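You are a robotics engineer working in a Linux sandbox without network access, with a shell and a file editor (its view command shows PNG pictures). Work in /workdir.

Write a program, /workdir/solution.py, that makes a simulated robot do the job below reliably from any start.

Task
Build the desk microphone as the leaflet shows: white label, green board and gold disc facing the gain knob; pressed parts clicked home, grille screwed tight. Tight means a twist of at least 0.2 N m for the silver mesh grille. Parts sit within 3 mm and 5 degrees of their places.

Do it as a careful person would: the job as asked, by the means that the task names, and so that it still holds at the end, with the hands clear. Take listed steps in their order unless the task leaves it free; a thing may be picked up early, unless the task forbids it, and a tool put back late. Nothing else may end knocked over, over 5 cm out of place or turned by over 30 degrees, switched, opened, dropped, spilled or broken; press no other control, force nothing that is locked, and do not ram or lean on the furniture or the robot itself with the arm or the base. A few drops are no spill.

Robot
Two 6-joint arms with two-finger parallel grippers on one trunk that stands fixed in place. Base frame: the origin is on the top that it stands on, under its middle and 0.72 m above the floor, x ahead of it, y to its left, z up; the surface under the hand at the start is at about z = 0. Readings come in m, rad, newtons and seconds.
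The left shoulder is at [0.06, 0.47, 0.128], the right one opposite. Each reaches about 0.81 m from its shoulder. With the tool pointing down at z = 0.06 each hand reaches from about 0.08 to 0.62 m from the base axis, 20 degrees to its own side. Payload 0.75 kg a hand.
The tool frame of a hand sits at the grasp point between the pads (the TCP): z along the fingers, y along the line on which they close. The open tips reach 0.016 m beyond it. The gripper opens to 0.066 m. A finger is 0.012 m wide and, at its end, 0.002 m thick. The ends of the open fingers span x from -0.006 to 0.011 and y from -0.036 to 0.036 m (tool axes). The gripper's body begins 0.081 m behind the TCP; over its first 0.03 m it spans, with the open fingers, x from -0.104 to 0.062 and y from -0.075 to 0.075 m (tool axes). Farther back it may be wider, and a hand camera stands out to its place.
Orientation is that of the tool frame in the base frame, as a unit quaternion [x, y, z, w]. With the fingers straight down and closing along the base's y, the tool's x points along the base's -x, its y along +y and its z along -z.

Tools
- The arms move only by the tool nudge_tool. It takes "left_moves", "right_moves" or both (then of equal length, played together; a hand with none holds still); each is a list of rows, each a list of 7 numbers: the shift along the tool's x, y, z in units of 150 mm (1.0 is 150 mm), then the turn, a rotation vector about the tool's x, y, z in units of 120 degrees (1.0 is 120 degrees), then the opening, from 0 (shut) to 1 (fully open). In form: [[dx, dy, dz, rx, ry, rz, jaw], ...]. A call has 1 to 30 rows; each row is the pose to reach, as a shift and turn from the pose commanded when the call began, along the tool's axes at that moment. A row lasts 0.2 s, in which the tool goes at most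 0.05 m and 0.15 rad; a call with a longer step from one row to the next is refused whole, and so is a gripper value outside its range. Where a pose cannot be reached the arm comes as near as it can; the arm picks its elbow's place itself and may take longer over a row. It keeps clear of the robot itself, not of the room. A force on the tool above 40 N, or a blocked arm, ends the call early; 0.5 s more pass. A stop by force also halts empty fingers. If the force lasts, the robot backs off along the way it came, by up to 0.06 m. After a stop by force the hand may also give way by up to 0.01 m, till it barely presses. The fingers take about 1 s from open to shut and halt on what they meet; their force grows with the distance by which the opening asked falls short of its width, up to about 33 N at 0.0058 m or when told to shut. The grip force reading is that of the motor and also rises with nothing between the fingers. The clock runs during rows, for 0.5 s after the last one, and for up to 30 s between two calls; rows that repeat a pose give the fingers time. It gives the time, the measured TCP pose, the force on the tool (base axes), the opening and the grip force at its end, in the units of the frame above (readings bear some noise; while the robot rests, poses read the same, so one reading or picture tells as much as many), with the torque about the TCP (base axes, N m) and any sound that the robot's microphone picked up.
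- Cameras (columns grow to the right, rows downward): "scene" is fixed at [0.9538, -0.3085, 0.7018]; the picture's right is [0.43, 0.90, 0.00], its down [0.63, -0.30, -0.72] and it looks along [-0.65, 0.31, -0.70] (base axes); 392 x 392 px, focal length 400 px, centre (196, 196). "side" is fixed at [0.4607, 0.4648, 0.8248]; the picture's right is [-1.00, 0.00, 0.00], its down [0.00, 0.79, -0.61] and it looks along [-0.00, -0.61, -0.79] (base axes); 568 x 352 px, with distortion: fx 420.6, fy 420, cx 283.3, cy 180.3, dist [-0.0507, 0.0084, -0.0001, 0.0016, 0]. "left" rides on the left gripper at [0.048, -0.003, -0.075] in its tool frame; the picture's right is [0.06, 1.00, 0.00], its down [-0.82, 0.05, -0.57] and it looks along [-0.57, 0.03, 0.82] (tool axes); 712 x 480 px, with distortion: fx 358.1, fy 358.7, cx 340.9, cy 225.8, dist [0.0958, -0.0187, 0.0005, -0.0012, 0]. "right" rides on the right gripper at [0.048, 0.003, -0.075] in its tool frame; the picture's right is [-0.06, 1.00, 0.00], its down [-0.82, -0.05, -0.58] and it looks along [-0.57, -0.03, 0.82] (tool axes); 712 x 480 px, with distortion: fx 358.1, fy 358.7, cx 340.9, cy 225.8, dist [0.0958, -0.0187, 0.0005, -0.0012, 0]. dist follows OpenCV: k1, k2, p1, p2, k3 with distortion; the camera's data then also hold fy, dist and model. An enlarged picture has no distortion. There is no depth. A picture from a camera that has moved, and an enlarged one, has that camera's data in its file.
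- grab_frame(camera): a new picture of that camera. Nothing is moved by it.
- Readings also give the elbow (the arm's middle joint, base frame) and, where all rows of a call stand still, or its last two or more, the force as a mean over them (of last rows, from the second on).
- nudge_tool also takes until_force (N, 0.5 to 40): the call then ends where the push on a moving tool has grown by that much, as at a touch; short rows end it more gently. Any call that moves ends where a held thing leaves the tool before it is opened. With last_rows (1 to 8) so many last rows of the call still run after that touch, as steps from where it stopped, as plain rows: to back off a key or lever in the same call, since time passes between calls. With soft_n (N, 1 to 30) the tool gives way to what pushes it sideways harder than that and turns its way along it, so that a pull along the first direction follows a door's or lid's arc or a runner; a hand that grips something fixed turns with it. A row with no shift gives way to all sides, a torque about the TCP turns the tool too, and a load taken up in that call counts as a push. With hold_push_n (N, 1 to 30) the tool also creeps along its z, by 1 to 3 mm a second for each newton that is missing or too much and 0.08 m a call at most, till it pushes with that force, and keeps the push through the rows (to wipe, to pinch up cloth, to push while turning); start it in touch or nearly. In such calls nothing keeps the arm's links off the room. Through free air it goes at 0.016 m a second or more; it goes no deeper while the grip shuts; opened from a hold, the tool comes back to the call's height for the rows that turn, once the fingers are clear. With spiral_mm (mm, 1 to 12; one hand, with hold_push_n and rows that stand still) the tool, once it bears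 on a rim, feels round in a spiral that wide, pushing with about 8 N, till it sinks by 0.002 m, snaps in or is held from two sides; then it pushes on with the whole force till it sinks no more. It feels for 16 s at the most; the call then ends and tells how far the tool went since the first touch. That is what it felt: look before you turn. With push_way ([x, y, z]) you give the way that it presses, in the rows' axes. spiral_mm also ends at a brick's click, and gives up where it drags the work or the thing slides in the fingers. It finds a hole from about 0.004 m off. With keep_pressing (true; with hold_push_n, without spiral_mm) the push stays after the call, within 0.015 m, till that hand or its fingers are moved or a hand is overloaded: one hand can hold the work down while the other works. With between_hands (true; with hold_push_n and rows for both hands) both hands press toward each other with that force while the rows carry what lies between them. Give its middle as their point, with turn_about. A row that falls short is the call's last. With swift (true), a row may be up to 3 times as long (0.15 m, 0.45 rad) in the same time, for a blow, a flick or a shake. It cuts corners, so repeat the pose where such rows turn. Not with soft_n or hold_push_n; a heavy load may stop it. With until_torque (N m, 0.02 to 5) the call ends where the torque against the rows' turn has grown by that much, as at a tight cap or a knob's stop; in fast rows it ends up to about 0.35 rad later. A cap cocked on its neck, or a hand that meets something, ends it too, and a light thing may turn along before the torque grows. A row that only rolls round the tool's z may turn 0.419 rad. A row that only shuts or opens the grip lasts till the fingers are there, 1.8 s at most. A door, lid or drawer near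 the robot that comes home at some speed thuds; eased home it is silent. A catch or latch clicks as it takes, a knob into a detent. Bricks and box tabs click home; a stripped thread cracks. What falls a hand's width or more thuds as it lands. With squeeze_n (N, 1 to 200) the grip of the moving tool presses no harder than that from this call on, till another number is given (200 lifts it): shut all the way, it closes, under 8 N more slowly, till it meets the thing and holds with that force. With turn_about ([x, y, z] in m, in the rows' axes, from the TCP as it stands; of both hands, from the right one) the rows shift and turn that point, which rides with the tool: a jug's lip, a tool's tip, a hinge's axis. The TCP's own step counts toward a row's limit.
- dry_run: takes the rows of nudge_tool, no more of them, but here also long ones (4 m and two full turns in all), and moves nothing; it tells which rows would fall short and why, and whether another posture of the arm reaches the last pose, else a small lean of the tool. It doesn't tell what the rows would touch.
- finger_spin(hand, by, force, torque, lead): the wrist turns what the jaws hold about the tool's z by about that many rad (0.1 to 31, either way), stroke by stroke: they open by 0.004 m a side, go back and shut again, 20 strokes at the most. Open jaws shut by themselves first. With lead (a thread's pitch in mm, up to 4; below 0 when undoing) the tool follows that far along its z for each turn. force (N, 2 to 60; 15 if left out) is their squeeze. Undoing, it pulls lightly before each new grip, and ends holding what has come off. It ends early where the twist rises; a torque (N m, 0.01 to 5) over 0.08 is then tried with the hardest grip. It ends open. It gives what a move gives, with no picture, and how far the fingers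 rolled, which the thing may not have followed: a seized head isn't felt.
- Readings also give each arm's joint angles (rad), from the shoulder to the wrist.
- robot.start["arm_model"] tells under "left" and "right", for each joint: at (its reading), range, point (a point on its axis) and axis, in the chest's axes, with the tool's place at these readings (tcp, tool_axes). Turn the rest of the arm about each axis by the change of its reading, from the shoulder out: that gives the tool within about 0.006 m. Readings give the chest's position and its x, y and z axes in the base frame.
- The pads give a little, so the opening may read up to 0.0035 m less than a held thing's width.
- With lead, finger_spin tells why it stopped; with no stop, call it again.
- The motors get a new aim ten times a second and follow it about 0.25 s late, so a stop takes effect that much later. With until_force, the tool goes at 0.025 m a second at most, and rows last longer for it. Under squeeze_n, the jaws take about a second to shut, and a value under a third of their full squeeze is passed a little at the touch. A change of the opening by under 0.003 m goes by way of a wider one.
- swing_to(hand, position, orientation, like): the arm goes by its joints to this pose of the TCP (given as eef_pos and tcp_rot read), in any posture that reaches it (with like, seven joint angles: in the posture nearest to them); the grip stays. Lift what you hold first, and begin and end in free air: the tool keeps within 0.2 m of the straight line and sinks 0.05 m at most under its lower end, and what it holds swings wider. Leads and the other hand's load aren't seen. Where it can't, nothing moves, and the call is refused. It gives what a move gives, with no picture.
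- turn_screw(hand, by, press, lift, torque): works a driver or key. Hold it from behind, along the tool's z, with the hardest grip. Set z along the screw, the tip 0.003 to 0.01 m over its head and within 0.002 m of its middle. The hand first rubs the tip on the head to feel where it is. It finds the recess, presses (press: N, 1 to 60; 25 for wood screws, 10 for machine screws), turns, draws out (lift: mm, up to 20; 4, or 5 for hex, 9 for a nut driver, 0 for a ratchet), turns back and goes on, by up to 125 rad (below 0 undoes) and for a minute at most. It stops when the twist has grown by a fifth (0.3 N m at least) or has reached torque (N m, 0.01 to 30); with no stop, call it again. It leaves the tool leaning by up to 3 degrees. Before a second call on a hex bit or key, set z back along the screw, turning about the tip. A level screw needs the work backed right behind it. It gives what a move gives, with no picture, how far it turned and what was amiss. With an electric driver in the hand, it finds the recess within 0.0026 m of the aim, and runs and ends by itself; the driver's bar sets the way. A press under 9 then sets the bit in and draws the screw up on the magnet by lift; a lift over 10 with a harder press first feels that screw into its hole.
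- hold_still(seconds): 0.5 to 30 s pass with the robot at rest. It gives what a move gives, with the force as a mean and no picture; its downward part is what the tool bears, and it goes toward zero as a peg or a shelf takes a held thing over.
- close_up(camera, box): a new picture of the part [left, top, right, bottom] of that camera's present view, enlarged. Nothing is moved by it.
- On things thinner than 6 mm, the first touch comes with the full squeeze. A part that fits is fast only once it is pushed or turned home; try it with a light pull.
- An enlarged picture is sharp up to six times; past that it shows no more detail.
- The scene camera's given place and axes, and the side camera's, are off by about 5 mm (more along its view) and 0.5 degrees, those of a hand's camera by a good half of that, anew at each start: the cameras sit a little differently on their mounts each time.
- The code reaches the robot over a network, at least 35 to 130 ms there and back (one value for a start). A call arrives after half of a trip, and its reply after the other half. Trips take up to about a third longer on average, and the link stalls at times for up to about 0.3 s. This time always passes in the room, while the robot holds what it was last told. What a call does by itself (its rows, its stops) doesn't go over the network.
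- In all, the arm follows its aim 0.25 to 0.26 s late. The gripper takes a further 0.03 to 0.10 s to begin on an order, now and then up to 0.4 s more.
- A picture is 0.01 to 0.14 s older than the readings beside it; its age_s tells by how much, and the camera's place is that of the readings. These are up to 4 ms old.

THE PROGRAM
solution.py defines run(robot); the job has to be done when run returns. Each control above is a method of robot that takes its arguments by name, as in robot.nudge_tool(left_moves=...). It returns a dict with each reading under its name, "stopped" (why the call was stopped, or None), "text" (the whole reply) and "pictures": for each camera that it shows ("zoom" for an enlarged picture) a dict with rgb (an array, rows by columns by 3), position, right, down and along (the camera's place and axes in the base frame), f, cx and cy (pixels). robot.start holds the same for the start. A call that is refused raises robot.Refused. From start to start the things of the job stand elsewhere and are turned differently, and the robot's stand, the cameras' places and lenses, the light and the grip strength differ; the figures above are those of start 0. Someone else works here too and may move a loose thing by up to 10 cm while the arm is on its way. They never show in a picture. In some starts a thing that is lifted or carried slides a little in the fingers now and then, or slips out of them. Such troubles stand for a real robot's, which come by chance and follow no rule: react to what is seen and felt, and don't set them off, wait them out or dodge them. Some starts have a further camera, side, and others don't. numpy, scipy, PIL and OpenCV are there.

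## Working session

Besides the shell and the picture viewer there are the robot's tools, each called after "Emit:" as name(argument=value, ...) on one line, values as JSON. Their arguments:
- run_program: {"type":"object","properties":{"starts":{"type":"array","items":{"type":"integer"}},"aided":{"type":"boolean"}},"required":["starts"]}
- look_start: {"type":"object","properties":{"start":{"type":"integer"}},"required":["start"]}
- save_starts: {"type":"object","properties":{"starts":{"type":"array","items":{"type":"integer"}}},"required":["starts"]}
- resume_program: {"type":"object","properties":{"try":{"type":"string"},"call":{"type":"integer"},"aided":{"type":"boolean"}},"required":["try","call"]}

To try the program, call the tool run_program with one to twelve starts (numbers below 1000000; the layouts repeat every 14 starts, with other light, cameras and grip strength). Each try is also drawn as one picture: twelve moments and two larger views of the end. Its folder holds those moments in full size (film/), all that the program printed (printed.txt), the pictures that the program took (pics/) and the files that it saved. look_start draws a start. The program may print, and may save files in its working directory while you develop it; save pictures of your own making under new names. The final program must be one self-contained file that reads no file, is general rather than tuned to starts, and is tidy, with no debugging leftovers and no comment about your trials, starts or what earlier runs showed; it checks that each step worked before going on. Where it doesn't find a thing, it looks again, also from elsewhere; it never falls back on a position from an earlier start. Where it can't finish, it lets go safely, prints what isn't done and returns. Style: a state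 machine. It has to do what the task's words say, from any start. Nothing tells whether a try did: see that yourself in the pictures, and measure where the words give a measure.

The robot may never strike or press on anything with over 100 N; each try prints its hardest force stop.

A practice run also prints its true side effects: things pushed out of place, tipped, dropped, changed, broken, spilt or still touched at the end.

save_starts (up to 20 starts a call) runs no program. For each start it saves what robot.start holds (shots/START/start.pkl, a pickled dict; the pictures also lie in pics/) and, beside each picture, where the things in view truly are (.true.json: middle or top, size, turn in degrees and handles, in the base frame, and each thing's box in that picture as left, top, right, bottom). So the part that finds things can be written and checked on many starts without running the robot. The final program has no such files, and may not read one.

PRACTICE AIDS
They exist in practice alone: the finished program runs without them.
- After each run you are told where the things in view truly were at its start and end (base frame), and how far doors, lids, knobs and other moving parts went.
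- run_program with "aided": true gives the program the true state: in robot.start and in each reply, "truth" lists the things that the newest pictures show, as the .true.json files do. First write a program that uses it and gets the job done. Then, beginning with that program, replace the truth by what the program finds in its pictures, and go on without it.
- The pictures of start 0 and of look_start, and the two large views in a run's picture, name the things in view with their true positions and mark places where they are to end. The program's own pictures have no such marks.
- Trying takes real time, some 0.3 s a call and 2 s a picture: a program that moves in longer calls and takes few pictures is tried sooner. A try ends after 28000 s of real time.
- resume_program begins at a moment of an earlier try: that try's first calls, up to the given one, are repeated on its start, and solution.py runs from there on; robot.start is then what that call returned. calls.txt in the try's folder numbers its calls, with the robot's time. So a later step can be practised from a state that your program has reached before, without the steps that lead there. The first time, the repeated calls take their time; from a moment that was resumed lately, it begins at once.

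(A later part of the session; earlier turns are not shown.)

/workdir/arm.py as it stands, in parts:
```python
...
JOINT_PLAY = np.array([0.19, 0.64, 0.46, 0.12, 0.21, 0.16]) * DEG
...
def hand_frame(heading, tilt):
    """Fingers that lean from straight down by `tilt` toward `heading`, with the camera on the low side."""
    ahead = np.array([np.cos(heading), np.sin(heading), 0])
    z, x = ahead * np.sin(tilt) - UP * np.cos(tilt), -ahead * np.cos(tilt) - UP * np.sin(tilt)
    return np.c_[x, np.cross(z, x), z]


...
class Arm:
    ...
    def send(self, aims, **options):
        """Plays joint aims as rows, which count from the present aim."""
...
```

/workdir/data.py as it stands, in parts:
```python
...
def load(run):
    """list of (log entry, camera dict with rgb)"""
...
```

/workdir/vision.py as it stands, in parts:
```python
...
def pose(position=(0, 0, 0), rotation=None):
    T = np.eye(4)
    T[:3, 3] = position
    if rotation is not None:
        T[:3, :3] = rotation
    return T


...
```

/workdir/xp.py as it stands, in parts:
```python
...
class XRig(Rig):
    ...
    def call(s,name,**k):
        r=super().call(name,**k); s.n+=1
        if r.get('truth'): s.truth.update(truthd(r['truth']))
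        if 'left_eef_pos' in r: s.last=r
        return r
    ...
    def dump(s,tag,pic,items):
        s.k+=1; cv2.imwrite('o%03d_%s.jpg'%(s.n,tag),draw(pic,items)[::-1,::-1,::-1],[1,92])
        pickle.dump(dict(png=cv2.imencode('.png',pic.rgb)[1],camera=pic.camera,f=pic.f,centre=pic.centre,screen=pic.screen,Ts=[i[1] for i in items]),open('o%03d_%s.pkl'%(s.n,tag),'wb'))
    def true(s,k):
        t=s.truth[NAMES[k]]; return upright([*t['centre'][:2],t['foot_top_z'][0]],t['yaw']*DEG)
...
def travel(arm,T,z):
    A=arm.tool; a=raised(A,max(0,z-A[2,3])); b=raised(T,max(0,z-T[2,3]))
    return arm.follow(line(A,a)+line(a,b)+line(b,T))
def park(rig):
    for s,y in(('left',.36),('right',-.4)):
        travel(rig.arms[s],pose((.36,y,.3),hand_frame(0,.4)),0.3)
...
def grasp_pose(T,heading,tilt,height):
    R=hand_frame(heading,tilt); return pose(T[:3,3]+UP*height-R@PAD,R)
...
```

```bash
cd /workdir && cat xp.py solution.py dev.py; ls runs
```

```text
"""experiment helpers (dev only)"""
from arm import *
import pickle, re
from dev import NAMES, truthd
from shapes_dev import draw
np.set_printoptions(linewidth=200,suppress=True)
U=np.array([MM,MM,MM,DEG,DEG,DEG])
def fmt(s): return ' '.join('%.1f'%v for v in s/U)
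class XRig(Rig):
    def __init__(s,robot): s.n=0; s.truth=truthd(robot.start.get('truth') or []); s.k=0; super().__init__(robot)
    def call(s,name,**k):
        r=super().call(name,**k); s.n+=1
        if r.get('truth'): s.truth.update(truthd(r['truth']))
        if 'left_eef_pos' in r: s.last=r
        return r
    def words(s):
        return ' | '.join(l for l in s.last['text'].split('\n') if not re.match(r'(left|right|chest|time)[_ ]',l))
    def dump(s,tag,pic,items):
        s.k+=1; cv2.imwrite('o%03d_%s.jpg'%(s.n,tag),draw(pic,items)[::-1,::-1,::-1],[1,92])
        pickle.dump(dict(png=cv2.imencode('.png',pic.rgb)[1],camera=pic.camera,f=pic.f,centre=pic.centre,screen=pic.screen,Ts=[i[1] for i in items]),open('o%03d_%s.pkl'%(s.n,tag),'wb'))
    def true(s,k):
        t=s.truth[NAMES[k]]; return upright([*t['centre'][:2],t['foot_top_z'][0]],t['yaw']*DEG)
    def tell(s,k):
        t=s.truth[NAMES[k]]; return '%s %s yaw %s tilt %s z %s'%(k,t['centre'],t['yaw'],t['tilt'],t['foot_top_z'])
def calib(rig,arm):
    body=fingers(arm.width,0); tool=arm.tool
    pic=rig.look(arm.side,carry(tool,[(x,y,z) for x in(0,.01) for y in(-.045,.045) for z in(.016,-.01)]),0.005); pic.screen=[]; tool=arm.tool
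    f=locate(pic,body,tool,doubt(3*MM,.3*DEG,tool[:3,3]-pic.eye)); arm.mount=inverse(f.T)@pic.camera
    print(arm.side,'mount',fmt(step_between(arm.read_mount,arm.mount)),'%.2f'%f.support)
def see(rig,arm,k,T,pos=2*MM,tag='see',learn=True,body=None):
    P=KIT[k]; body=body or P.body; cov=arm.sight_doubt(T[:3,3])+doubt([pos,pos,0],[0,0,1*DEG])
    pic=rig.look(arm.side,corners(shifted(body,T)),0.005+2.5*np.sqrt(np.diag(cov)[:3].max()))
    f=locate(pic,body,T,cov); print(rig.n,tag,k,'sup %.2f n %d'%(f.support,f.count),fmt(step_between(T,f.T)))
    rig.dump(tag+'_'+k,pic,[(body,f.T,(0,255,0))])
    return arm.learn(f.T,T,[pos,pos,0,0,0,DEG if P.keyed else 9]) if learn else f.T
def travel(arm,T,z):
    A=arm.tool; a=raised(A,max(0,z-A[2,3])); b=raised(T,max(0,z-T[2,3]))
    return arm.follow(line(A,a)+line(a,b)+line(b,T))
def park(rig):
    for s,y in(('left',.36),('right',-.4)):
        travel(rig.arms[s],pose((.36,y,.3),hand_frame(0,.4)),0.3)
PAD=np.array([0.0053,0,0.012])
def grasp_pose(T,heading,tilt,height):
    R=hand_frame(heading,tilt); return pose(T[:3,3]+UP*height-R@PAD,R)
def pick(rig,arm,k,heading,tilt,height,z=0.2,jaw=1.0,squeeze=200):
    T=rig.true(k); arm.jaw=jaw
    travel(arm,grasp_pose(T,heading,tilt,height)@pose((0,0,-0.08)),z)
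    for back in(0.03,0):
        S=see(rig,arm,k,T,(4 if back else 1)*MM); T=upright(S[:3,3],yaw_of(S))
        G=grasp_pose(T,heading,tilt,height)@pose((0,0,-back)); arm.move(G,0.7*MM,shift=0.012)
        print('  at',fmt(step_between(G,arm.tool)))
    S=see(rig,arm,k,T,1*MM,learn=False)
    arm.set_jaw(0,squeeze_n=squeeze); print('  grip',arm.width,rig.last[arm.side+'_grasp_force'],rig.words())
    H=inverse(arm.tool)@S
    arm.move(raised(arm.tool,0.03),shift=0.01)
    return held(rig,arm,k,H,2*MM,3*DEG)
def held(rig,arm,k,H,pos,rot):
    P=KIT[k]; pic=rig.look(arm.side,corners(shifted(P.body,arm.tool@H)),0.008); T=arm.tool@H
    f=locate(pic,P.body,T,doubt(pos,rot,T[:3,3]-arm.tool[:3,3])); H2=inverse(arm.tool)@f.T
    print(rig.n,'held',k,'sup %.2f n %d'%(f.support,f.count),fmt(step_between(H,H2)),'w',arm.width); rig.dump('held_'+k,pic,[(P.body,f.T,(0,255,0))])
    return H2
def assembly(done): return [b for k in ['stand']+done for b in shifted(KIT[k].body,KIT[k].seat)]
def both(rig,arm,k,H,S,covS,done,rot=1*DEG,tag='both'):
    P=KIT[k]; A=assembly(done); T=arm.tool@H
    pts=np.r_[corners(shifted(P.body,T)),carry(S@P.seat,[(x*.03,y*.03,-.03) for x in(-1,1) for y in(-1,1)])]
    pic=rig.look(arm.side,pts,0.006); T=arm.tool@H; base=pic.screen
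    f=locate(pic,P.body,T,doubt(0.7*MM,rot,T[:3,3]-arm.tool[:3,3])); H2=inverse(arm.tool)@f.T
    pic.screen=base+shifted(P.body,f.T); seat=pose(P.seat[:3,3]); body=shifted(A,inverse(seat))
    g=locate(pic,body,S@seat,covS); S2=g.T@inverse(seat)
    rel=step_between(np.eye(4),inverse(g.T)@f.T)
    if not P.keyed: rel[3:]=np.cross(UP,(inverse(g.T)@f.T)[:3,2])
    print(rig.n,tag,k,'sup %.2f/%d %.2f/%d'%(f.support,f.count,g.support,g.count),'dH',fmt(step_between(H,H2)),'dS',fmt(step_between(S@seat,g.T)),'REL',fmt(rel),'sd',fmt(np.sqrt(np.diag(g.cov))))
    pic.screen=base; rig.dump(tag+'_'+k,pic,[(P.body,f.T,(0,255,0)),(body,g.T,(255,0,255))])
    return H2,S2,g.cov,rel
def goal(arm,k,H,S,gap):
    P=KIT[k]; T=S@P.seat@pose((0,0,gap))
    if not P.keyed: T=T@upright((0,0,0),yaw_of(inverse(T)@arm.tool@H))
    return T@inverse(H)
def align(rig,arm,k,H,S,done,gaps):
    cov=arm.sight_doubt((S@KIT[k].seat)[:3,3])
    for gap in gaps:
        H,S,cov,rel=both(rig,arm,k,H,S,cov,done); cov=cov+doubt(0.5*MM,0.3*DEG)
        G=goal(arm,k,H,S,gap); n=rig.n; arm.move(G,0.4*MM,shift=0.005); print('  at',fmt(step_between(G,arm.tool)),'calls',rig.n-n)
    H,S,cov,rel=both(rig,arm,k,H,S,cov,done)
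    return H,S,cov+doubt(0.5*MM,0.3*DEG)
def push(rig,arm,newtons,rows=15,**o):
    T=arm.tool; r=arm.stay(rows,hold_push_n=newtons,push_way=(T[:3,:3].T@-UP).tolist(),**o); arm.slack[:]=0
    print(rig.n,'push',newtons,o,'t',r['time_s'],'moved',fmt(step_between(T,arm.tool)),'F',arm.force,'w',arm.width,rig.words())
import sys; sys.path.insert(0,'/workdir')
from xp import *
def run(robot):
    rig=XRig(robot); park(rig); arm=rig.arms['right']
    S=rig.true('stand'); yaw=yaw_of(S); rad=np.arctan2(*(S[:3,3]-arm.shoulder)[1::-1])
    travel(arm,grasp_pose(S,rad,25*DEG,0.03)@pose((0.02,0,-0.11)),0.3); calib(rig,arm)
    see(rig,arm,'stand',S,3*MM)
    done=[]
    for k,hd,tilt,height,gaps,z in (('knob',rad+0.3,20,7,(25,14),0.16),('mount',rad+0.5,25,20,(25,13),0.16)):
        H=pick(rig,arm,k,hd,tilt*DEG,height*MM)
        S=rig.true('stand'); travel(arm,goal(arm,k,H,S,0.04),z)
        H,S,cov=align(rig,arm,k,H,S,done,np.array(gaps)*MM)
        for n in(4,8,12,16,22):
            push(rig,arm,n); H,S,cov,rel=both(rig,arm,k,H,S,cov+doubt(1*MM,0.5*DEG),done,2*DEG,'pushed'); print('   ',rig.tell(k),rig.tell('stand'))
        arm.set_jaw(1.0); print(rig.words()); arm.move(arm.tool@pose((0,0,-0.05)),shift=0.01); done.append(k)
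        see(rig,arm,'stand',S,body=assembly(done)); print('   ',rig.tell(k),rig.tell('stand'))
import numpy as np, pickle
from scipy.spatial.transform import Rotation as Rot
def frame(az, tilt):
    """tool frame: fingers lean by tilt toward azimuth az, camera on the low side"""
    d=np.array([np.cos(az),np.sin(az),0]); up=np.array([0,0,1.])
    z=d*np.sin(tilt)-up*np.cos(tilt); x=-d*np.cos(tilt)-up*np.sin(tilt)
    return np.stack([x,np.cross(z,x),z],1)
class Dev:
    def __init__(s, robot):
        s.robot=robot; s.r=robot.start; s.jaw={'left':1.,'right':1.}; s.log=[]; s.n=0; s.truth=robot.start.get('truth')
    def call(s,name,**k):
        r=getattr(s.robot,name)(**k); s.n+=1
        if 'left_eef_pos' in r: s.r=r
        if r.get('truth'): s.truth=r['truth']
        s.log.append(dict(n=s.n,name=name,args=k,state={a:b for a,b in s.r.items() if a!='pictures'},text=r['text'],truth=r.get('truth'),
            pics={c:{a:b for a,b in p.items() if a!='rgb'} for c,p in r['pictures'].items()}))
        return r
    def save(s): pickle.dump(s.log,open('log.pkl','wb'))
    def pose(s,h): return np.array(s.r[h+'_eef_pos']),Rot.from_quat(s.r[h+'_tcp_rot']).as_matrix()
    def rel(s,h,dp,dr=(0,0,0),jaw=None,step=0.04,hold=0,**k):
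        p,R=s.pose(h)
        if jaw is not None: s.jaw[h]=jaw
        dp=R.T@np.array(dp,float); dr=R.T@np.array(dr,float)
        n=int(max(1,np.ceil(np.linalg.norm(dp)/step),np.ceil(np.linalg.norm(dr)/0.14)))
        rows=[[*(dp*i/n/0.15),*(dr*i/n/np.radians(120)),s.jaw[h]] for i in range(1,n+1)]
        rows+=[rows[-1]]*hold
        return s.call('nudge_tool',**{h+'_moves':[[float(v) for v in r] for r in rows]},**k)
    def go(s,h,p,R=None,it=1,**k):
        for i in range(it):
            p0,R0=s.pose(h)
            r=s.rel(h,np.array(p)-p0,(0,0,0) if R is None else Rot.from_matrix(R@R0.T).as_rotvec(),**k)
        return r
    def show(s,h,tag=''):
        r=s.r; print(s.n,tag,r['time_s'],r[h+'_eef_pos'],r[h+'_tcp_rot'],'F',r[h+'_ft_force'],'M',r[h+'_moment'],'w',r[h+'_grip_width'],r[h+'_grasp_force'],'q',[v for i,v in enumerate(r[h+'_joint angles']) if i!=2],r['stopped'])

SH={'left':np.array([0.06,0.47,0.128]),'right':np.array([0.06,-0.47,0.128])}
def truthd(t): return {x['name']:x for x in t}
NAMES=dict(stand='microphone desk stand',tube='blue body tube',ring='gold trim ring',foam='red foam windscreen',knob='orange gain knob',mount='black shock mount',chassis='microphone chassis',capsule='gold microphone capsule',grille='silver mesh grille',board='microphone kit board')
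def handpts():
    P=[]
    for z in np.linspace(0.016,-0.081,8):
        k=(0.016-z)/0.097
        for sy in(-1,1):
            for x in(-0.006-0.02*k,0.011+0.015*k):
                for y in(0.033,0.036+0.04*k): P.append((x,sy*y,z))
    for z in(-0.081,-0.111):
        for x in np.linspace(-0.104,0.062,8):
            for y in np.linspace(-0.075,0.075,7): P.append((x,y,z))
    for z in (-0.14,-0.17,-0.2):
        for x in(-0.04,0.04):
            for y in(-0.04,0,0.04): P.append((x,y,z))
    return np.array(P)
HP=handpts()
def clearance(p,R,T):
    P=HP@R.T+p; c=P[:,2].min()-0.007
    for k,n in NAMES.items():
        if k=='board' or n not in T: continue
        t=T[n]; r=np.hypot(*(P[:,:2]-t['centre'][:2]).T)-t['size'][0]/2; h=P[:,2]-t['foot_top_z'][1]
        c=min(c,np.maximum(r,h).min())
    b=T[NAMES['board']]; a=np.radians(b['yaw']); y=(P[:,:2]-b['centre'][:2])@[-np.sin(a),np.cos(a)]
    c=min(c,np.maximum((0.19-y)*0.87+P[:,2]*0.5,P[:,2]-0.265).min())
    c=min(c,np.hypot(P[:,0],P[:,1]).min()-0.07)
    return c
def project(c,P):
    d=np.atleast_2d(P)-c['position']; x=d@c['right']/(d@c['along']); y=d@c['down']/(d@c['along'])
    if 'dist' in c:
        k1,k2,p1,p2,k3=c['dist']; r=x*x+y*y; s=1+k1*r+k2*r*r
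        x,y=x*s+2*p1*x*y+p2*(r+2*x*x),y*s+p1*(r+2*y*y)+2*p2*x*y
    return np.stack([c['f']*x+c['cx'],c.get('fy',c['f'])*y+c['cy']],1)
def travel(d,h,p,R,zs=0.2):
    p0,R0=d.pose(h)
    if p0[2]<zs-0.01: d.go(h,[p0[0],p0[1],zs],R0)
    d.go(h,[p[0],p[1],max(zs,p[2])],R)
    d.go(h,p,R); d.go(h,p,R)
002_start2
003_start13
004_start0
005_start0
005_start13
006_start13
007_start0
007_start13
007_start5
008_start13
009_start13
```

```bash
cd /workdir && cat runs/009_start13/printed.txt; ls runs/009_start13 runs/009_start13/film; cat mont.py; head -c 3000 runs/009_start13/calls.txt
```

```text
right mount -0.1 1.1 1.1 -0.0 0.2 -0.0 0.82
5 see stand sup 0.77 n 357 1.0 0.9 -2.8 -0.2 -1.0 -1.3
7 see knob sup 0.58 n 197 0.3 -1.4 2.1 0.2 -0.4 0.2
  at 1.8 0.8 0.3 0.2 -0.3 -0.1
13 see knob sup 0.53 n 243 -0.5 0.6 -0.1 0.0 -0.2 0.0
  at -0.2 -0.4 -1.0 -0.2 -0.1 -0.4
19 see knob sup 0.52 n 281 0.0 -0.2 0.1 0.3 -0.7 0.0
  grip 0.0169 27.9 
22 held knob sup 0.61 n 218 -1.8 0.3 1.6 -0.6 -0.6 0.2 w 0.0169
24 both knob sup 0.60/142 0.57/185 dH 0.1 0.1 -0.1 -0.2 0.2 0.1 dS -1.7 -0.2 -0.3 -0.1 0.2 -0.8 REL 1.1 -0.4 37.6 -0.2 0.7 0.0 sd 0.1 0.2 0.2 0.1 0.2 0.1
  at -0.4 -0.7 -5.2 -0.4 0.2 0.0 calls 5
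30 both knob sup 0.61/140 0.62/109 dH 0.1 -0.0 -0.1 0.1 0.0 -0.0 dS 0.0 0.2 0.1 0.2 0.1 -0.1 REL -1.9 0.0 19.7 -0.6 0.6 0.0 sd 0.1 0.1 0.2 0.1 0.3 0.2
  at 0.4 0.5 -1.6 -0.1 0.2 -0.0 calls 5
36 both knob sup 0.61/142 0.61/86 dH -0.0 -0.0 0.0 0.0 -0.0 -0.0 dS -0.2 0.1 -0.3 -0.2 0.1 -0.1 REL -0.4 0.2 12.7 -0.1 0.1 0.0 sd 0.2 0.2 0.4 0.3 0.3 0.3
37 push 4 {} t 59.5 moved 3.9 4.7 -0.8 1.4 -0.7 -0.4 F [1.2 1.7 7.2] w 0.0169 
38 pushed knob sup 0.58/142 0.56/124 dH 0.1 0.0 -0.2 0.0 0.1 -0.0 dS -0.2 0.3 0.3 0.3 -0.0 0.1 REL 5.3 0.8 11.9 -0.1 -1.0 0.0 sd 0.1 0.1 0.2 0.1 0.3 0.2
    knob [0.306, -0.037, 0.039] yaw 47.0 tilt 0 z [0.032, 0.046] stand [0.274, -0.014, 0.037] yaw 48.0 tilt 0 z [0.007, 0.067]
39 push 8 {} t 63.5 moved 1.4 1.2 -0.0 0.5 -0.2 -0.0 F [-1.2 -0.5 11.5] w 0.0169 
40 pushed knob sup 0.57/142 0.56/135 dH -0.1 -0.0 0.2 0.0 0.3 -0.0 dS 0.2 -0.3 0.3 -0.1 -0.0 0.1 REL 6.5 1.2 11.5 -0.1 -1.2 0.0 sd 0.1 0.1 0.2 0.1 0.3 0.2
    knob [0.307, -0.036, 0.039] yaw 47.0 tilt 0 z [0.032, 0.046] stand [0.274, -0.014, 0.037] yaw 48.0 tilt 0 z [0.007, 0.067]
41 push 12 {} t 67.5 moved 1.5 2.4 -0.6 0.7 -0.2 -0.1 F [-1.4 -1.2 13.8] w 0.0169 
42 pushed knob sup 0.57/140 0.53/154 dH 0.3 -0.0 -0.2 -0.0 2.9 -0.0 dS -0.1 0.0 -0.2 0.0 0.1 0.0 REL 8.2 1.6 11.1 -1.7 0.6 0.0 sd 0.1 0.1 0.2 0.1 0.3 0.2
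    knob [0.308, -0.034, 0.039] yaw 47.0 tilt 2 z [0.031, 0.046] stand [0.274, -0.014, 0.037] yaw 48.0 tilt 0 z [0.007, 0.067]
43 push 16 {} t 71.6 moved 1.1 5.7 -8.2 1.1 -0.4 0.2 F [ 1.5  2.2 18.7] w 0.0169 
44 pushed knob sup 0.23/144 0.52/158 dH 1.5 0.0 -1.1 0.9 4.3 -0.5 dS -0.1 0.1 0.6 0.1 0.2 0.4 REL 11.3 3.7 3.1 -4.9 2.5 0.0 sd 0.1 0.1 0.1 0.1 0.2 0.2
    knob [0.308, -0.029, 0.032] yaw 47.0 tilt 18 z [0.021, 0.042] stand [0.274, -0.014, 0.037] yaw 48.0 tilt 0 z [0.007, 0.067]
45 push 22 {} t 75.6 moved 1.7 0.8 -1.2 0.8 -0.2 -0.1 F [-0.8 -0.9 24.9] w 0.0169 
46 pushed knob sup 0.43/144 0.52/157 dH -0.6 -0.1 -0.6 -0.1 4.6 0.2 dS 0.3 0.2 -0.3 0.1 -0.1 0.2 REL 12.5 3.6 3.0 -7.0 6.0 0.0 sd 0.1 0.1 0.1 0.1 0.2 0.2
    knob [0.309, -0.028, 0.031] yaw 49.0 tilt 12 z [0.022, 0.041] stand [0.274, -0.014, 0.037] yaw 48.0 tilt 0 z [0.007, 0.067]

49 see stand sup 0.52 n 472 0.8 0.3 -1.3 -0.5 -0.7 0.2
    knob [0.31, -0.03, 0.03] yaw 53.0 tilt 0 z [0.023, 0.037] stand [0.274, -0.014, 0.037] yaw 48.0 tilt 0 z [0.007, 0.067]
51 see mount sup 0.69 n 857 -1.0 -1.7 -0.5 -0.4 0.2 -0.6
  at 1.3 2.1 7.1 0.9 -0.5 0.2
57 see mount sup 0.00 n 1042 0.2 -0.2 -0.1 -0.0 -0.0 -0.0
  at 13.7 17.1 31.2 5.6 0.9 -6.4
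59 see mount sup 0.00 n 668 2.6 0.8 0.6 0.1 -0.2 0.1
  grip 0.0 22.0 stops so far: 1, the hardest at 40 N
62 held mount sup 0.02 n 771 -0.5 -2.4 -0.4 1.4 0.0 -1.0 w 0.0
64 both mount sup 0.04/771 0.91/21 dH -2.3 3.3 -0.2 -1.4 -0.9 1.6 dS -2.6 0.6 -0.2 0.1 0.5 -0.0 REL -4.0 1.7 37.1 1.7 1.1 -0.3 sd 0.8 1.2 1.9 0.5 0.5 0.9
  at -0.3 0.4 -2.6 -0.3 0.3 -0.2 calls 5
70 both mount sup 0.01/803 0.91/42 dH -1.5 1.5 -0.1 -0.8 -0.7 0.8 dS 0.2 0.1 -0.2 0.0 -0.1 -0.0 REL -1.7 2.5 23.9 1.1 0.8 -0.6 sd 0.8 1.0 0.6 0.5 0.6 1.0
  at -0.7 -0.0 -1.3 -0.0 0.2 0.0 calls 5
76 both mount sup 0.00/805 0.90/57 dH 0.3 -0.2 -0.1 0.1 0.2 -0.1 dS -0.1 0.0 -0.1 0.0 -0.1 0.0 REL -1.8 0.4 11.8 -0.2 0.4 0.1 sd 0.8 1.1 0.5 0.5 0.5 1.0
77 push 4 {} t 123.3 moved 3.6 3.1 -37.0 1.0 -0.6 -0.1 F [1.2 1.4 4.1] w 0.0 stops so far: 1, the hardest at 40 N
78 pushed mount sup 0.08/747 0.71/260 dH -7.7 4.7 4.0 -2.7 -7.3 3.3 dS 0.0 0.2 1.0 -0.1 -0.2 -1.4 REL 6.1 9.2 -26.4 7.8 -3.4 -0.1 sd 0.0 0.1 0.1 0.1 0.0 0.3
    mount [0.24, -0.157, 0.023] yaw 46.0 tilt 0 z [0.007, 0.039] stand [0.274, -0.014, 0.037] yaw 48.0 tilt 0 z [0.007, 0.067]
79 push 8 {} t 127.5 moved 4.5 4.3 -23.8 1.5 -0.3 -0.6 F [ 0.6  0.9 10.4] w 0.0 stops so far: 1, the hardest at 40 N
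80 pushed mount sup 0.02/656 0.54/351 dH -2.4 0.6 1.3 0.2 -2.0 1.0 dS 0.4 -0.0 0.2 0.1 0.0 -0.1 REL 14.1 12.5 -50.4 9.9 -5.9 -1.6 sd 0.0 0.1 0.1 0.1 0.0 0.4
    mount [0.24, -0.157, 0.023] yaw 46.0 tilt 0 z [0.007, 0.039] stand [0.274, -0.014, 0.037] yaw 48.0 tilt 0 z [0.007, 0.067]
81 push 12 {} t 131.7 moved 2.7 2.4 -2.3 0.9 -0.2 -0.5 F [ 1.1  1.7 13.8] w 0.0 stops so far: 1, the hardest at 40 N
82 pushed mount sup 0.01/628 0.57/352 dH 0.2 -1.1 0.5 0.8 -0.1 -0.5 dS -0.4 0.1 0.1 -0.0 0.0 -0.0 REL 18.5 12.0 -53.2 9.6 -7.3 -1.8 sd 0.0 0.1 0.1 0.0 0.0 0.4
    mount [0.239, -0.157, 0.023] yaw 46.0 tilt 0 z [0.007, 0.039] stand [0.274, -0.014, 0.037] yaw 48.0 tilt 0 z [0.007, 0.067]
83 push 16 {} t 136.0 moved 3.5 3.2 -2.8 1.2 -0.2 -0.5 F [ 4.5  5.8 19.7] w 0.0 stops so far: 1, the hardest at 40 N
84 pushed mount sup 0.03/592 0.58/335 dH -0.9 0.4 0.0 -0.1 -0.5 0.6 dS -0.0 -0.3 -0.3 -0.0 0.1 0.1 REL 23.5 13.4 -55.6 10.6 -8.4 -2.7 sd 0.0 0.1 0.1 0.0 0.0 0.5
    mount [0.239, -0.157, 0.023] yaw 46.0 tilt 0 z [0.007, 0.039] stand [0.274, -0.014, 0.037] yaw 48.0 tilt 0 z [0.007, 0.067]
85 push 22 {} t 140.2 moved 4.0 3.5 -2.5 1.6 -0.4 -0.6 F [ 3.3  3.  25.8] w 0.0 stops so far: 1, the hardest at 40 N
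86 pushed mount sup 0.02/582 0.58/317 dH -2.8 1.5 0.9 -0.8 -2.2 1.3 dS -0.2 0.3 0.1 0.1 0.0 -0.1 REL 30.3 16.9 -57.6 13.6 -10.4 -3.9 sd 0.0 0.1 0.1 0.0 0.0 0.4
    mount [0.239, -0.157, 0.023] yaw 46.0 tilt 0 z [0.007, 0.039] stand [0.274, -0.014, 0.037] yaw 48.0 tilt 0 z [0.007, 0.067]
stops so far: 1, the hardest at 40 N
89 see stand sup 0.06 n 748 -0.1 -3.7 -2.7 -0.2 -0.7 0.5
    mount [0.239, -0.157, 0.023] yaw 46.0 tilt 0 z [0.007, 0.039] stand [0.248, -0.042, 0.037] yaw 47.0 tilt 0 z [0.007, 0.067]
runs/009_start13:
calls.txt
film
film.png
o005_see_stand.jpg
o005_see_stand.pkl
o007_see_knob.jpg
o007_see_knob.pkl
o013_see_knob.jpg
o013_see_knob.pkl
o019_see_knob.jpg
o019_see_knob.pkl
o022_held_knob.jpg
o022_held_knob.pkl
o024_both_knob.jpg
o024_both_knob.pkl
o030_both_knob.jpg
o030_both_knob.pkl
o036_both_knob.jpg
o036_both_knob.pkl
o038_pushed_knob.jpg
o038_pushed_knob.pkl
o040_pushed_knob.jpg
o040_pushed_knob.pkl
o042_pushed_knob.jpg
o042_pushed_knob.pkl
o044_pushed_knob.jpg
o044_pushed_knob.pkl
o046_pushed_knob.jpg
o046_pushed_knob.pkl
o049_see_stand.jpg
o049_see_stand.pkl
o051_see_mount.jpg
o051_see_mount.pkl
o057_see_mount.jpg
o057_see_mount.pkl
o059_see_mount.jpg
o059_see_mount.pkl
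o062_held_mount.jpg
o062_held_mount.pkl
o064_both_mount.jpg
o064_both_mount.pkl
o070_both_mount.jpg
o070_both_mount.pkl
o076_both_mount.jpg
o076_both_mount.pkl
o078_pushed_mount.jpg
o078_pushed_mount.pkl
o080_pushed_mount.jpg
o080_pushed_mount.pkl
o082_pushed_mount.jpg
o082_pushed_mount.pkl
o084_pushed_mount.jpg
o084_pushed_mount.pkl
o086_pushed_mount.jpg
o086_pushed_mount.pkl
o089_see_stand.jpg
o089_see_stand.pkl
pics
printed.txt
solution.py

runs/009_start13/film:
00_0s.png
01_12s.png
02_24s.png
03_36s.png
04_48s.png
05_60s.png
06_76s.png
07_90s.png
08_102s.png
09_116s.png
10_132s.png
11_145s.png
import sys, glob
from PIL import Image, ImageDraw
def mont(fs, cols, out='pics/m.png', scale=1.0, label=True):
    ims=[Image.open(f).convert('RGB') for f in fs]
    w=int(max(i.width for i in ims)*scale); h=int(max(i.height for i in ims)*scale)
    W=Image.new('RGB',(w*cols,h*((len(ims)+cols-1)//cols)))
    for i,im in enumerate(ims):
        im=im.resize((int(im.width*scale),int(im.height*scale)),Image.LANCZOS)
        if label: ImageDraw.Draw(im).text((3,3),fs[i].split('/')[-1],fill=(255,0,255))
        W.paste(im,(w*(i%cols),h*(i//cols)))
    W.save(out)
if __name__=='__main__':
    mont(sys.argv[3:], int(sys.argv[1]), scale=float(sys.argv[2]))
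1 3.8 s nudge_tool
2 6.8 s nudge_tool
3 12.1 s nudge_tool
4 12.2 s close_up
5 12.4 s close_up
6 16.0 s nudge_tool
7 16.1 s close_up
8 18.3 s nudge_tool
9 19.7 s nudge_tool
10 21.1 s nudge_tool
11 22.6 s nudge_tool
12 24.0 s nudge_tool
13 24.1 s close_up
14 26.1 s nudge_tool
15 27.6 s nudge_tool
16 29.0 s nudge_tool
17 30.4 s nudge_tool
18 31.8 s nudge_tool
19 31.9 s close_up
20 33.9 s nudge_tool
21 35.9 s nudge_tool
22 36.0 s close_up
23 39.7 s nudge_tool
24 39.9 s close_up
25 41.9 s nudge_tool
26 43.4 s nudge_tool
27 44.8 s nudge_tool
28 46.2 s nudge_tool
29 47.6 s nudge_tool
30 47.7 s close_up
31 49.7 s nudge_tool
32 51.2 s nudge_tool
33 52.6 s nudge_tool
34 54.1 s nudge_tool
35 55.5 s nudge_tool
36 55.6 s close_up
37 59.5 s nudge_tool
38 59.6 s close_up
39 63.5 s nudge_tool
40 63.6 s close_up
41 67.5 s nudge_tool
42 67.6 s close_up
43 71.6 s nudge_tool
44 71.7 s close_up
45 75.6 s nudge_tool
46 75.7 s close_up
47 77.8 s nudge_tool
48 80.2 s nudge_tool
49 80.4 s close_up
50 84.6 s nudge_tool
51 84.7 s close_up
52 87.0 s nudge_tool
53 88.4 s nudge_tool
54 89.8 s nudge_tool
55 91.2 s nudge_tool
56 92.7 s nudge_tool
57 92.8 s close_up
58 94.8 s nudge_tool
59 94.9 s close_up
60 97.2 s nudge_tool
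61 99.2 s nudge_tool
62 99.3 s close_up
63 102.4 s nudge_tool
64 102.5 s close_up
65 104.8 s nudge_tool
66 106.2 s nudge_tool
67 107.6 s nudge_tool
68 109.1 s nudge_tool
69 110.6 s nudge_tool
70 110.7 s close_up
71 113.1 s nudge_tool
72 114.5 s nudge_tool
73 116.0 s nudge_tool
74 117.6 s nudge_tool
75 119.0 s nudge_tool
76 119.1 s close_up
77 123.3 s nudge_tool
78 123.4 s close_up
79 127.5 s nudge_tool
80 127.6 s close_up
81 131.7 s nudge_tool
82 131.8 s close_up
83 136.0 s nudge_tool
84 136.1 s close_up
85 140.2 s nudge_tool
86 140.4 s close_up
87 142.9 s nudge_tool
88 145.3 s nudge_tool
89 145.4 s close_up
```

View /workdir/start0/pics/000_scene.png

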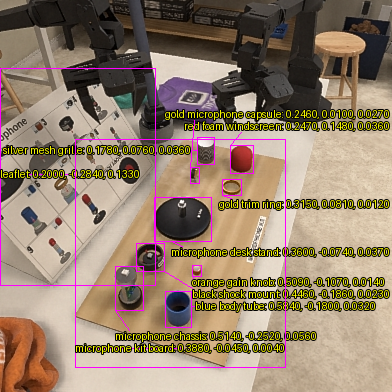

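```bash
cd /workdir && python3 mont.py 3 0.62 runs/009_start13/o019_see_knob.jpg runs/009_start13/o024_both_knob.jpg runs/009_start13/o036_both_knob.jpg runs/009_start13/o038_pushed_knob.jpg runs/009_start13/o044_pushed_knob.jpg runs/009_start13/o049_see_stand.jpg; python3 -c "
import pickle
d=pickle.load(open('shots/0/start.pkl','rb'))
print(d.keys())
print(d['text'][:6000])
"
```

```text
dict_keys(['stopped', 'text', 'time_s', 'left_eef_pos', 'left_tcp_rot', 'left_ft_force', 'left_moment', 'left_grip_width', 'left_grasp_force', 'left_joint angles', 'left_elbow', 'right_eef_pos', 'right_tcp_rot', 'right_ft_force', 'right_moment', 'right_grip_width', 'right_grasp_force', 'right_joint angles', 'right_elbow', 'chest position', 'chest axes', 'pictures', 'arm_model'])
time_s: 0.0
left_eef_pos: [0.3403, 0.0926, 0.2205]
left_tcp_rot: [0.003, 1.0, 0.006, -0.004]
left_ft_force: [0.6, -0.1, 1.0]
left_moment: [0.02, 0.03, 0.01]
left_grip_width: 0.066
left_grasp_force: 0.1
left_joint angles: [0.932, 0.419, 0.0, 1.012, 0.0, 1.728, 0.927]
left_elbow: [0.1651, 0.3279, 0.3781]
right_eef_pos: [0.3045, -0.1774, 0.2916]
right_tcp_rot: [-0.003, 1.0, -0.005, -0.005]
right_ft_force: [-0.7, 0.3, -1.1]
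right_moment: [0.0, 0.01, -0.01]
right_grip_width: 0.066
right_grasp_force: 0.1
right_joint angles: [0.874, 0.113, 0.0, 1.215, 0.002, 1.827, 0.869]
right_elbow: [0.1199, -0.3992, 0.4191]
chest position: [0.0, -0.0, 0.1281]
chest axes: [[1.0, -0.0002, 0.0], [0.0002, 1.0, 0.0], [0.0, 0.0, 1.0]]
```

View /workdir/pics/m.png

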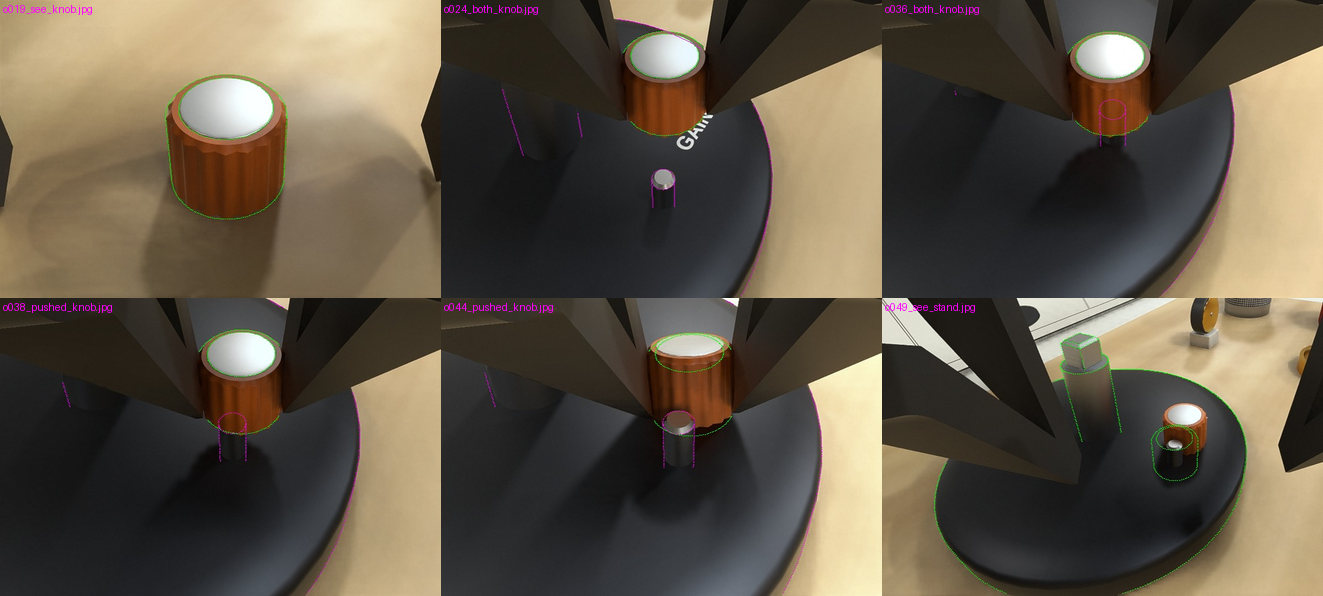

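```bash
cd /workdir && cat > solution.py <<'EOF'
import sys; sys.path.insert(0,'/workdir')
from xp import *
def run(robot):
    rig=XRig(robot); park(rig); arm=rig.arms['right']; L=[]
    S=rig.true('stand'); rad=np.arctan2(*(S[:3,3]-arm.shoulder)[1::-1])
    def note(tag):
        r=rig.last; L.append(dict(tag=tag,t=r['time_s'],aim=arm.q+arm.slack,q=arm.q.copy(),F=arm.force,M=np.array(r['right_moment']),qr=np.array(r['right_joint angles'])[arm.used]))
    for name,T in (('low',grasp_pose(S,rad+.3,25*DEG,0.11)),('near',pose((0.3,-0.25,0.2),hand_frame(0.7,0.3)))):
        travel(arm,T,0.25); note(name+' arrive')
        for s in(1,2,4,8,15,30): rig.call('hold_still',seconds=s); note(name+' hold')
        arm.slack[:]=0; q0=arm.q.copy(); note(name+' zero')
        sg=np.array([1,-1,1,1,1,1.])*JOINT_PLAY
        for a in list(np.arange(1,11)*.25)+list(2.5-np.arange(1,21)*.25)+list(-2.5+np.arange(1,11)*.25):
            arm.send([q0+a*sg]); note(name+' stair')
        for a in (3,0,-3,0):
            arm.send([q0+a*sg]); note(name+' step')
            for s in(.5,.5,.5,1,2,4): rig.call('hold_still',seconds=s); note(name+' after')
    pickle.dump(L,open('L.pkl','wb'))
    d=rig.call('close_up',camera='right',box=[0,0,712,480])['pictures']['zoom']; print({k:v for k,v in d.items() if k!='rgb'})
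    print(rig.last['text'])
EOF
```

```text
(no output)
```

Emit:
run_program(starts=[13,0], aided=true)

```text
start 13: the program ran to its end; ended at 314 s after 153 calls; force stops 0; side effects: none; picture: runs/010_start13/film.png
truly, at the start (base frame, m): microphone desk stand middle [0.274, -0.014, 0.037], turned 48.0 degrees; blue body tube middle [0.174, -0.241, 0.032], turned 48.0 degrees; gold trim ring middle [0.427, 0.035, 0.012], turned 48.0 degrees; red foam windscreen middle [0.492, 0.105, 0.036], turned 48.0 degrees; orange gain knob middle [0.245, -0.164, 0.014], turned 48.0 degrees; black shock mount middle [0.165, -0.104, 0.023], turned 48.0 degrees; microphone chassis middle [0.101, -0.174, 0.056], turned 48.0 degrees; gold microphone capsule middle [0.354, 0.103, 0.027], turned 48.0 degrees; silver mesh grille middle [0.418, 0.173, 0.036], turned 48.0 degrees; leaflet middle [0.154, 0.234, 0.133], turned 47.0 degrees; microphone kit board middle [0.303, -0.041, 0.004], turned 48.0 degrees; folded purple t-shirt middle [0.502, 0.461, 0.031], turned 46.0 degrees; folded purple t-shirt middle [0.503, 0.453, 0.01], turned 44.0 degrees
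truly, at the end (base frame, m): microphone desk stand middle [0.274, -0.014, 0.037], turned 48.0 degrees; blue body tube middle [0.174, -0.241, 0.032], turned 48.0 degrees; gold trim ring middle [0.427, 0.035, 0.012], turned 48.0 degrees; red foam windscreen middle [0.492, 0.105, 0.036], turned 48.0 degrees; orange gain knob middle [0.245, -0.164, 0.014], turned 48.0 degrees; black shock mount middle [0.165, -0.104, 0.023], turned 48.0 degrees; microphone chassis middle [0.101, -0.174, 0.056], turned 48.0 degrees; gold microphone capsule middle [0.354, 0.103, 0.027], turned 48.0 degrees; silver mesh grille middle [0.418, 0.173, 0.036], turned 48.0 degrees; microphone kit board middle [0.303, -0.041, 0.004], turned 48.0 degrees; leaflet middle [0.154, 0.234, 0.133], turned 47.0 degrees; folded purple t-shirt middle [0.502, 0.461, 0.031], turned 46.0 degrees; folded purple t-shirt middle [0.503, 0.453, 0.01], turned 44.0 degrees; teal t-shirt middle [0.341, 0.633, 0.028], its own corners (two of the hem, then the upper outer ends) [[0.296, 0.744, 0.002], [0.303, 0.589, 0.001], [0.302, 0.618, 0.017], [0.371, 0.717, 0.001]], the middle of its top edge [0.374, 0.568, 0.006], 21% lying open
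{'position': array([ 0.2472, -0.2937,  0.2543]), 'right': array([-0.5965,  0.8023,  0.0238]), 'down': array([0.5019, 0.3497, 0.7911]), 'along': array([ 0.6263,  0.4838, -0.6112]), 'f': 372.8, 'cx': 341.5, 'cy': 227.3, 'age_s': 0.02}
time_s: 313.9
left_eef_pos: [0.3569, 0.3608, 0.3002]
left_tcp_rot: [-0.002, 0.98, -0.005, 0.198]
left_ft_force: [0.3, -0.8, 0.0]
left_mean force: [0.03, -0.11, 0.07]
left_moment: [-0.02, -0.02, -0.02]
left_grip_width: 0.0659
left_grasp_force: 0.1
left_joint angles: [0.456, -0.363, 0.0, 1.751, -0.166, 1.391, 0.459]
left_elbow: [0.014, 0.4921, 0.43]
right_eef_pos: [0.3007, -0.2516, 0.1967]
right_tcp_rot: [-0.337, 0.929, 0.055, 0.139]
right_ft_force: [2.7, 1.4, -0.7]
right_mean force: [2.3, 2.15, -0.46]
right_moment: [0.05, -0.14, -0.02]
right_grip_width: 0.0659
right_grasp_force: 0.0
right_joint angles: [0.74, -0.295, 0.0, 2.018, -0.005, 1.121, 0.044]
right_elbow: [0.0383, -0.491, 0.4321]
chest position: [-0.0001, -0.0001, 0.1279]
chest axes: [[1.0, 0.0, 0.0], [0.0, 1.0, 0.0], [0.0, 0.0, 1.0]]

start 0: the program ran to its end; ended at 313 s after 153 calls; force stops 0; side effects: none; picture: runs/010_start0/film.png
truly, at the start (base frame, m): microphone desk stand middle [0.36, -0.074, 0.037], turned 136.0 degrees; blue body tube middle [0.584, -0.18, 0.032], turned 136.0 degrees; gold trim ring middle [0.315, 0.081, 0.012], turned 136.0 degrees; red foam windscreen middle [0.247, 0.148, 0.036], turned 136.0 degrees; orange gain knob middle [0.509, -0.107, 0.014], turned 136.0 degrees; black shock mount middle [0.446, -0.186, 0.023], turned 136.0 degrees; microphone chassis middle [0.514, -0.252, 0.056], turned 136.0 degrees; gold microphone capsule middle [0.246, 0.01, 0.027], turned 136.0 degrees; silver mesh grille middle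 [0.178, 0.076, 0.036], turned 136.0 degrees; leaflet middle [0.2, -0.284, 0.133], turned 129.0 degrees; microphone kit board middle [0.388, -0.045, 0.004], turned 136.0 degrees
truly, at the end (base frame, m): microphone desk stand middle [0.36, -0.074, 0.037], turned 136.0 degrees; blue body tube middle [0.584, -0.18, 0.032], turned 136.0 degrees; gold trim ring middle [0.315, 0.081, 0.012], turned 136.0 degrees; red foam windscreen middle [0.247, 0.148, 0.036], turned 136.0 degrees; orange gain knob middle [0.509, -0.107, 0.014], turned 136.0 degrees; black shock mount middle [0.446, -0.186, 0.023], turned 136.0 degrees; microphone chassis middle [0.514, -0.252, 0.056], turned 136.0 degrees; gold microphone capsule middle [0.246, 0.01, 0.027], turned 136.0 degrees; silver mesh grille middle [0.178, 0.076, 0.036], turned 136.0 degrees; leaflet middle [0.2, -0.284, 0.133], turned 129.0 degrees; microphone kit board middle [0.388, -0.045, 0.004], turned 136.0 degrees; orange t-shirt middle [0.573, -0.514, 0.028], its own corners (two of the hem, then the upper outer ends) [[0.684, -0.469, 0.002], [0.53, -0.476, 0.001], [0.558, -0.475, 0.017], [0.657, -0.544, 0.001]], the middle of its top edge [0.509, -0.546, 0.006], 21% lying open
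{'position': array([ 0.2483, -0.2924,  0.2583]), 'right': array([-0.5982,  0.801 ,  0.0238]), 'down': array([0.5013, 0.3509, 0.7909]), 'along': array([ 0.6251,  0.4851, -0.6115]), 'f': 372.8, 'cx': 341.5, 'cy': 227.3, 'age_s': 0.033}
time_s: 312.6
left_eef_pos: [0.3586, 0.3622, 0.2998]
left_tcp_rot: [-0.003, 0.98, -0.007, 0.198]
left_ft_force: [-0.1, -0.1, 0.6]
left_mean force: [-0.11, -0.04, 0.1]
left_moment: [-0.01, -0.02, 0.02]
left_grip_width: 0.066
left_grasp_force: 0.1
left_joint angles: [0.443, -0.361, 0.0, 1.751, -0.157, 1.386, 0.45]
left_elbow: [0.0151, 0.4919, 0.43]
right_eef_pos: [0.3018, -0.2512, 0.2006]
right_tcp_rot: [-0.338, 0.929, 0.054, 0.139]
right_ft_force: [3.6, 2.4, -0.4]
right_mean force: [3.85, 2.83, 0.48]
right_moment: [0.0, -0.1, 0.0]
right_grip_width: 0.066
right_grasp_force: 0.0
right_joint angles: [0.74, -0.295, 0.0, 2.002, -0.007, 1.134, 0.044]
right_elbow: [0.0381, -0.49, 0.432]
chest position: [0.0, -0.0, 0.1281]
chest axes: [[1.0, 0.0, 0.0], [0.0, 1.0, 0.0], [0.0, 0.0, 1.0]]
```

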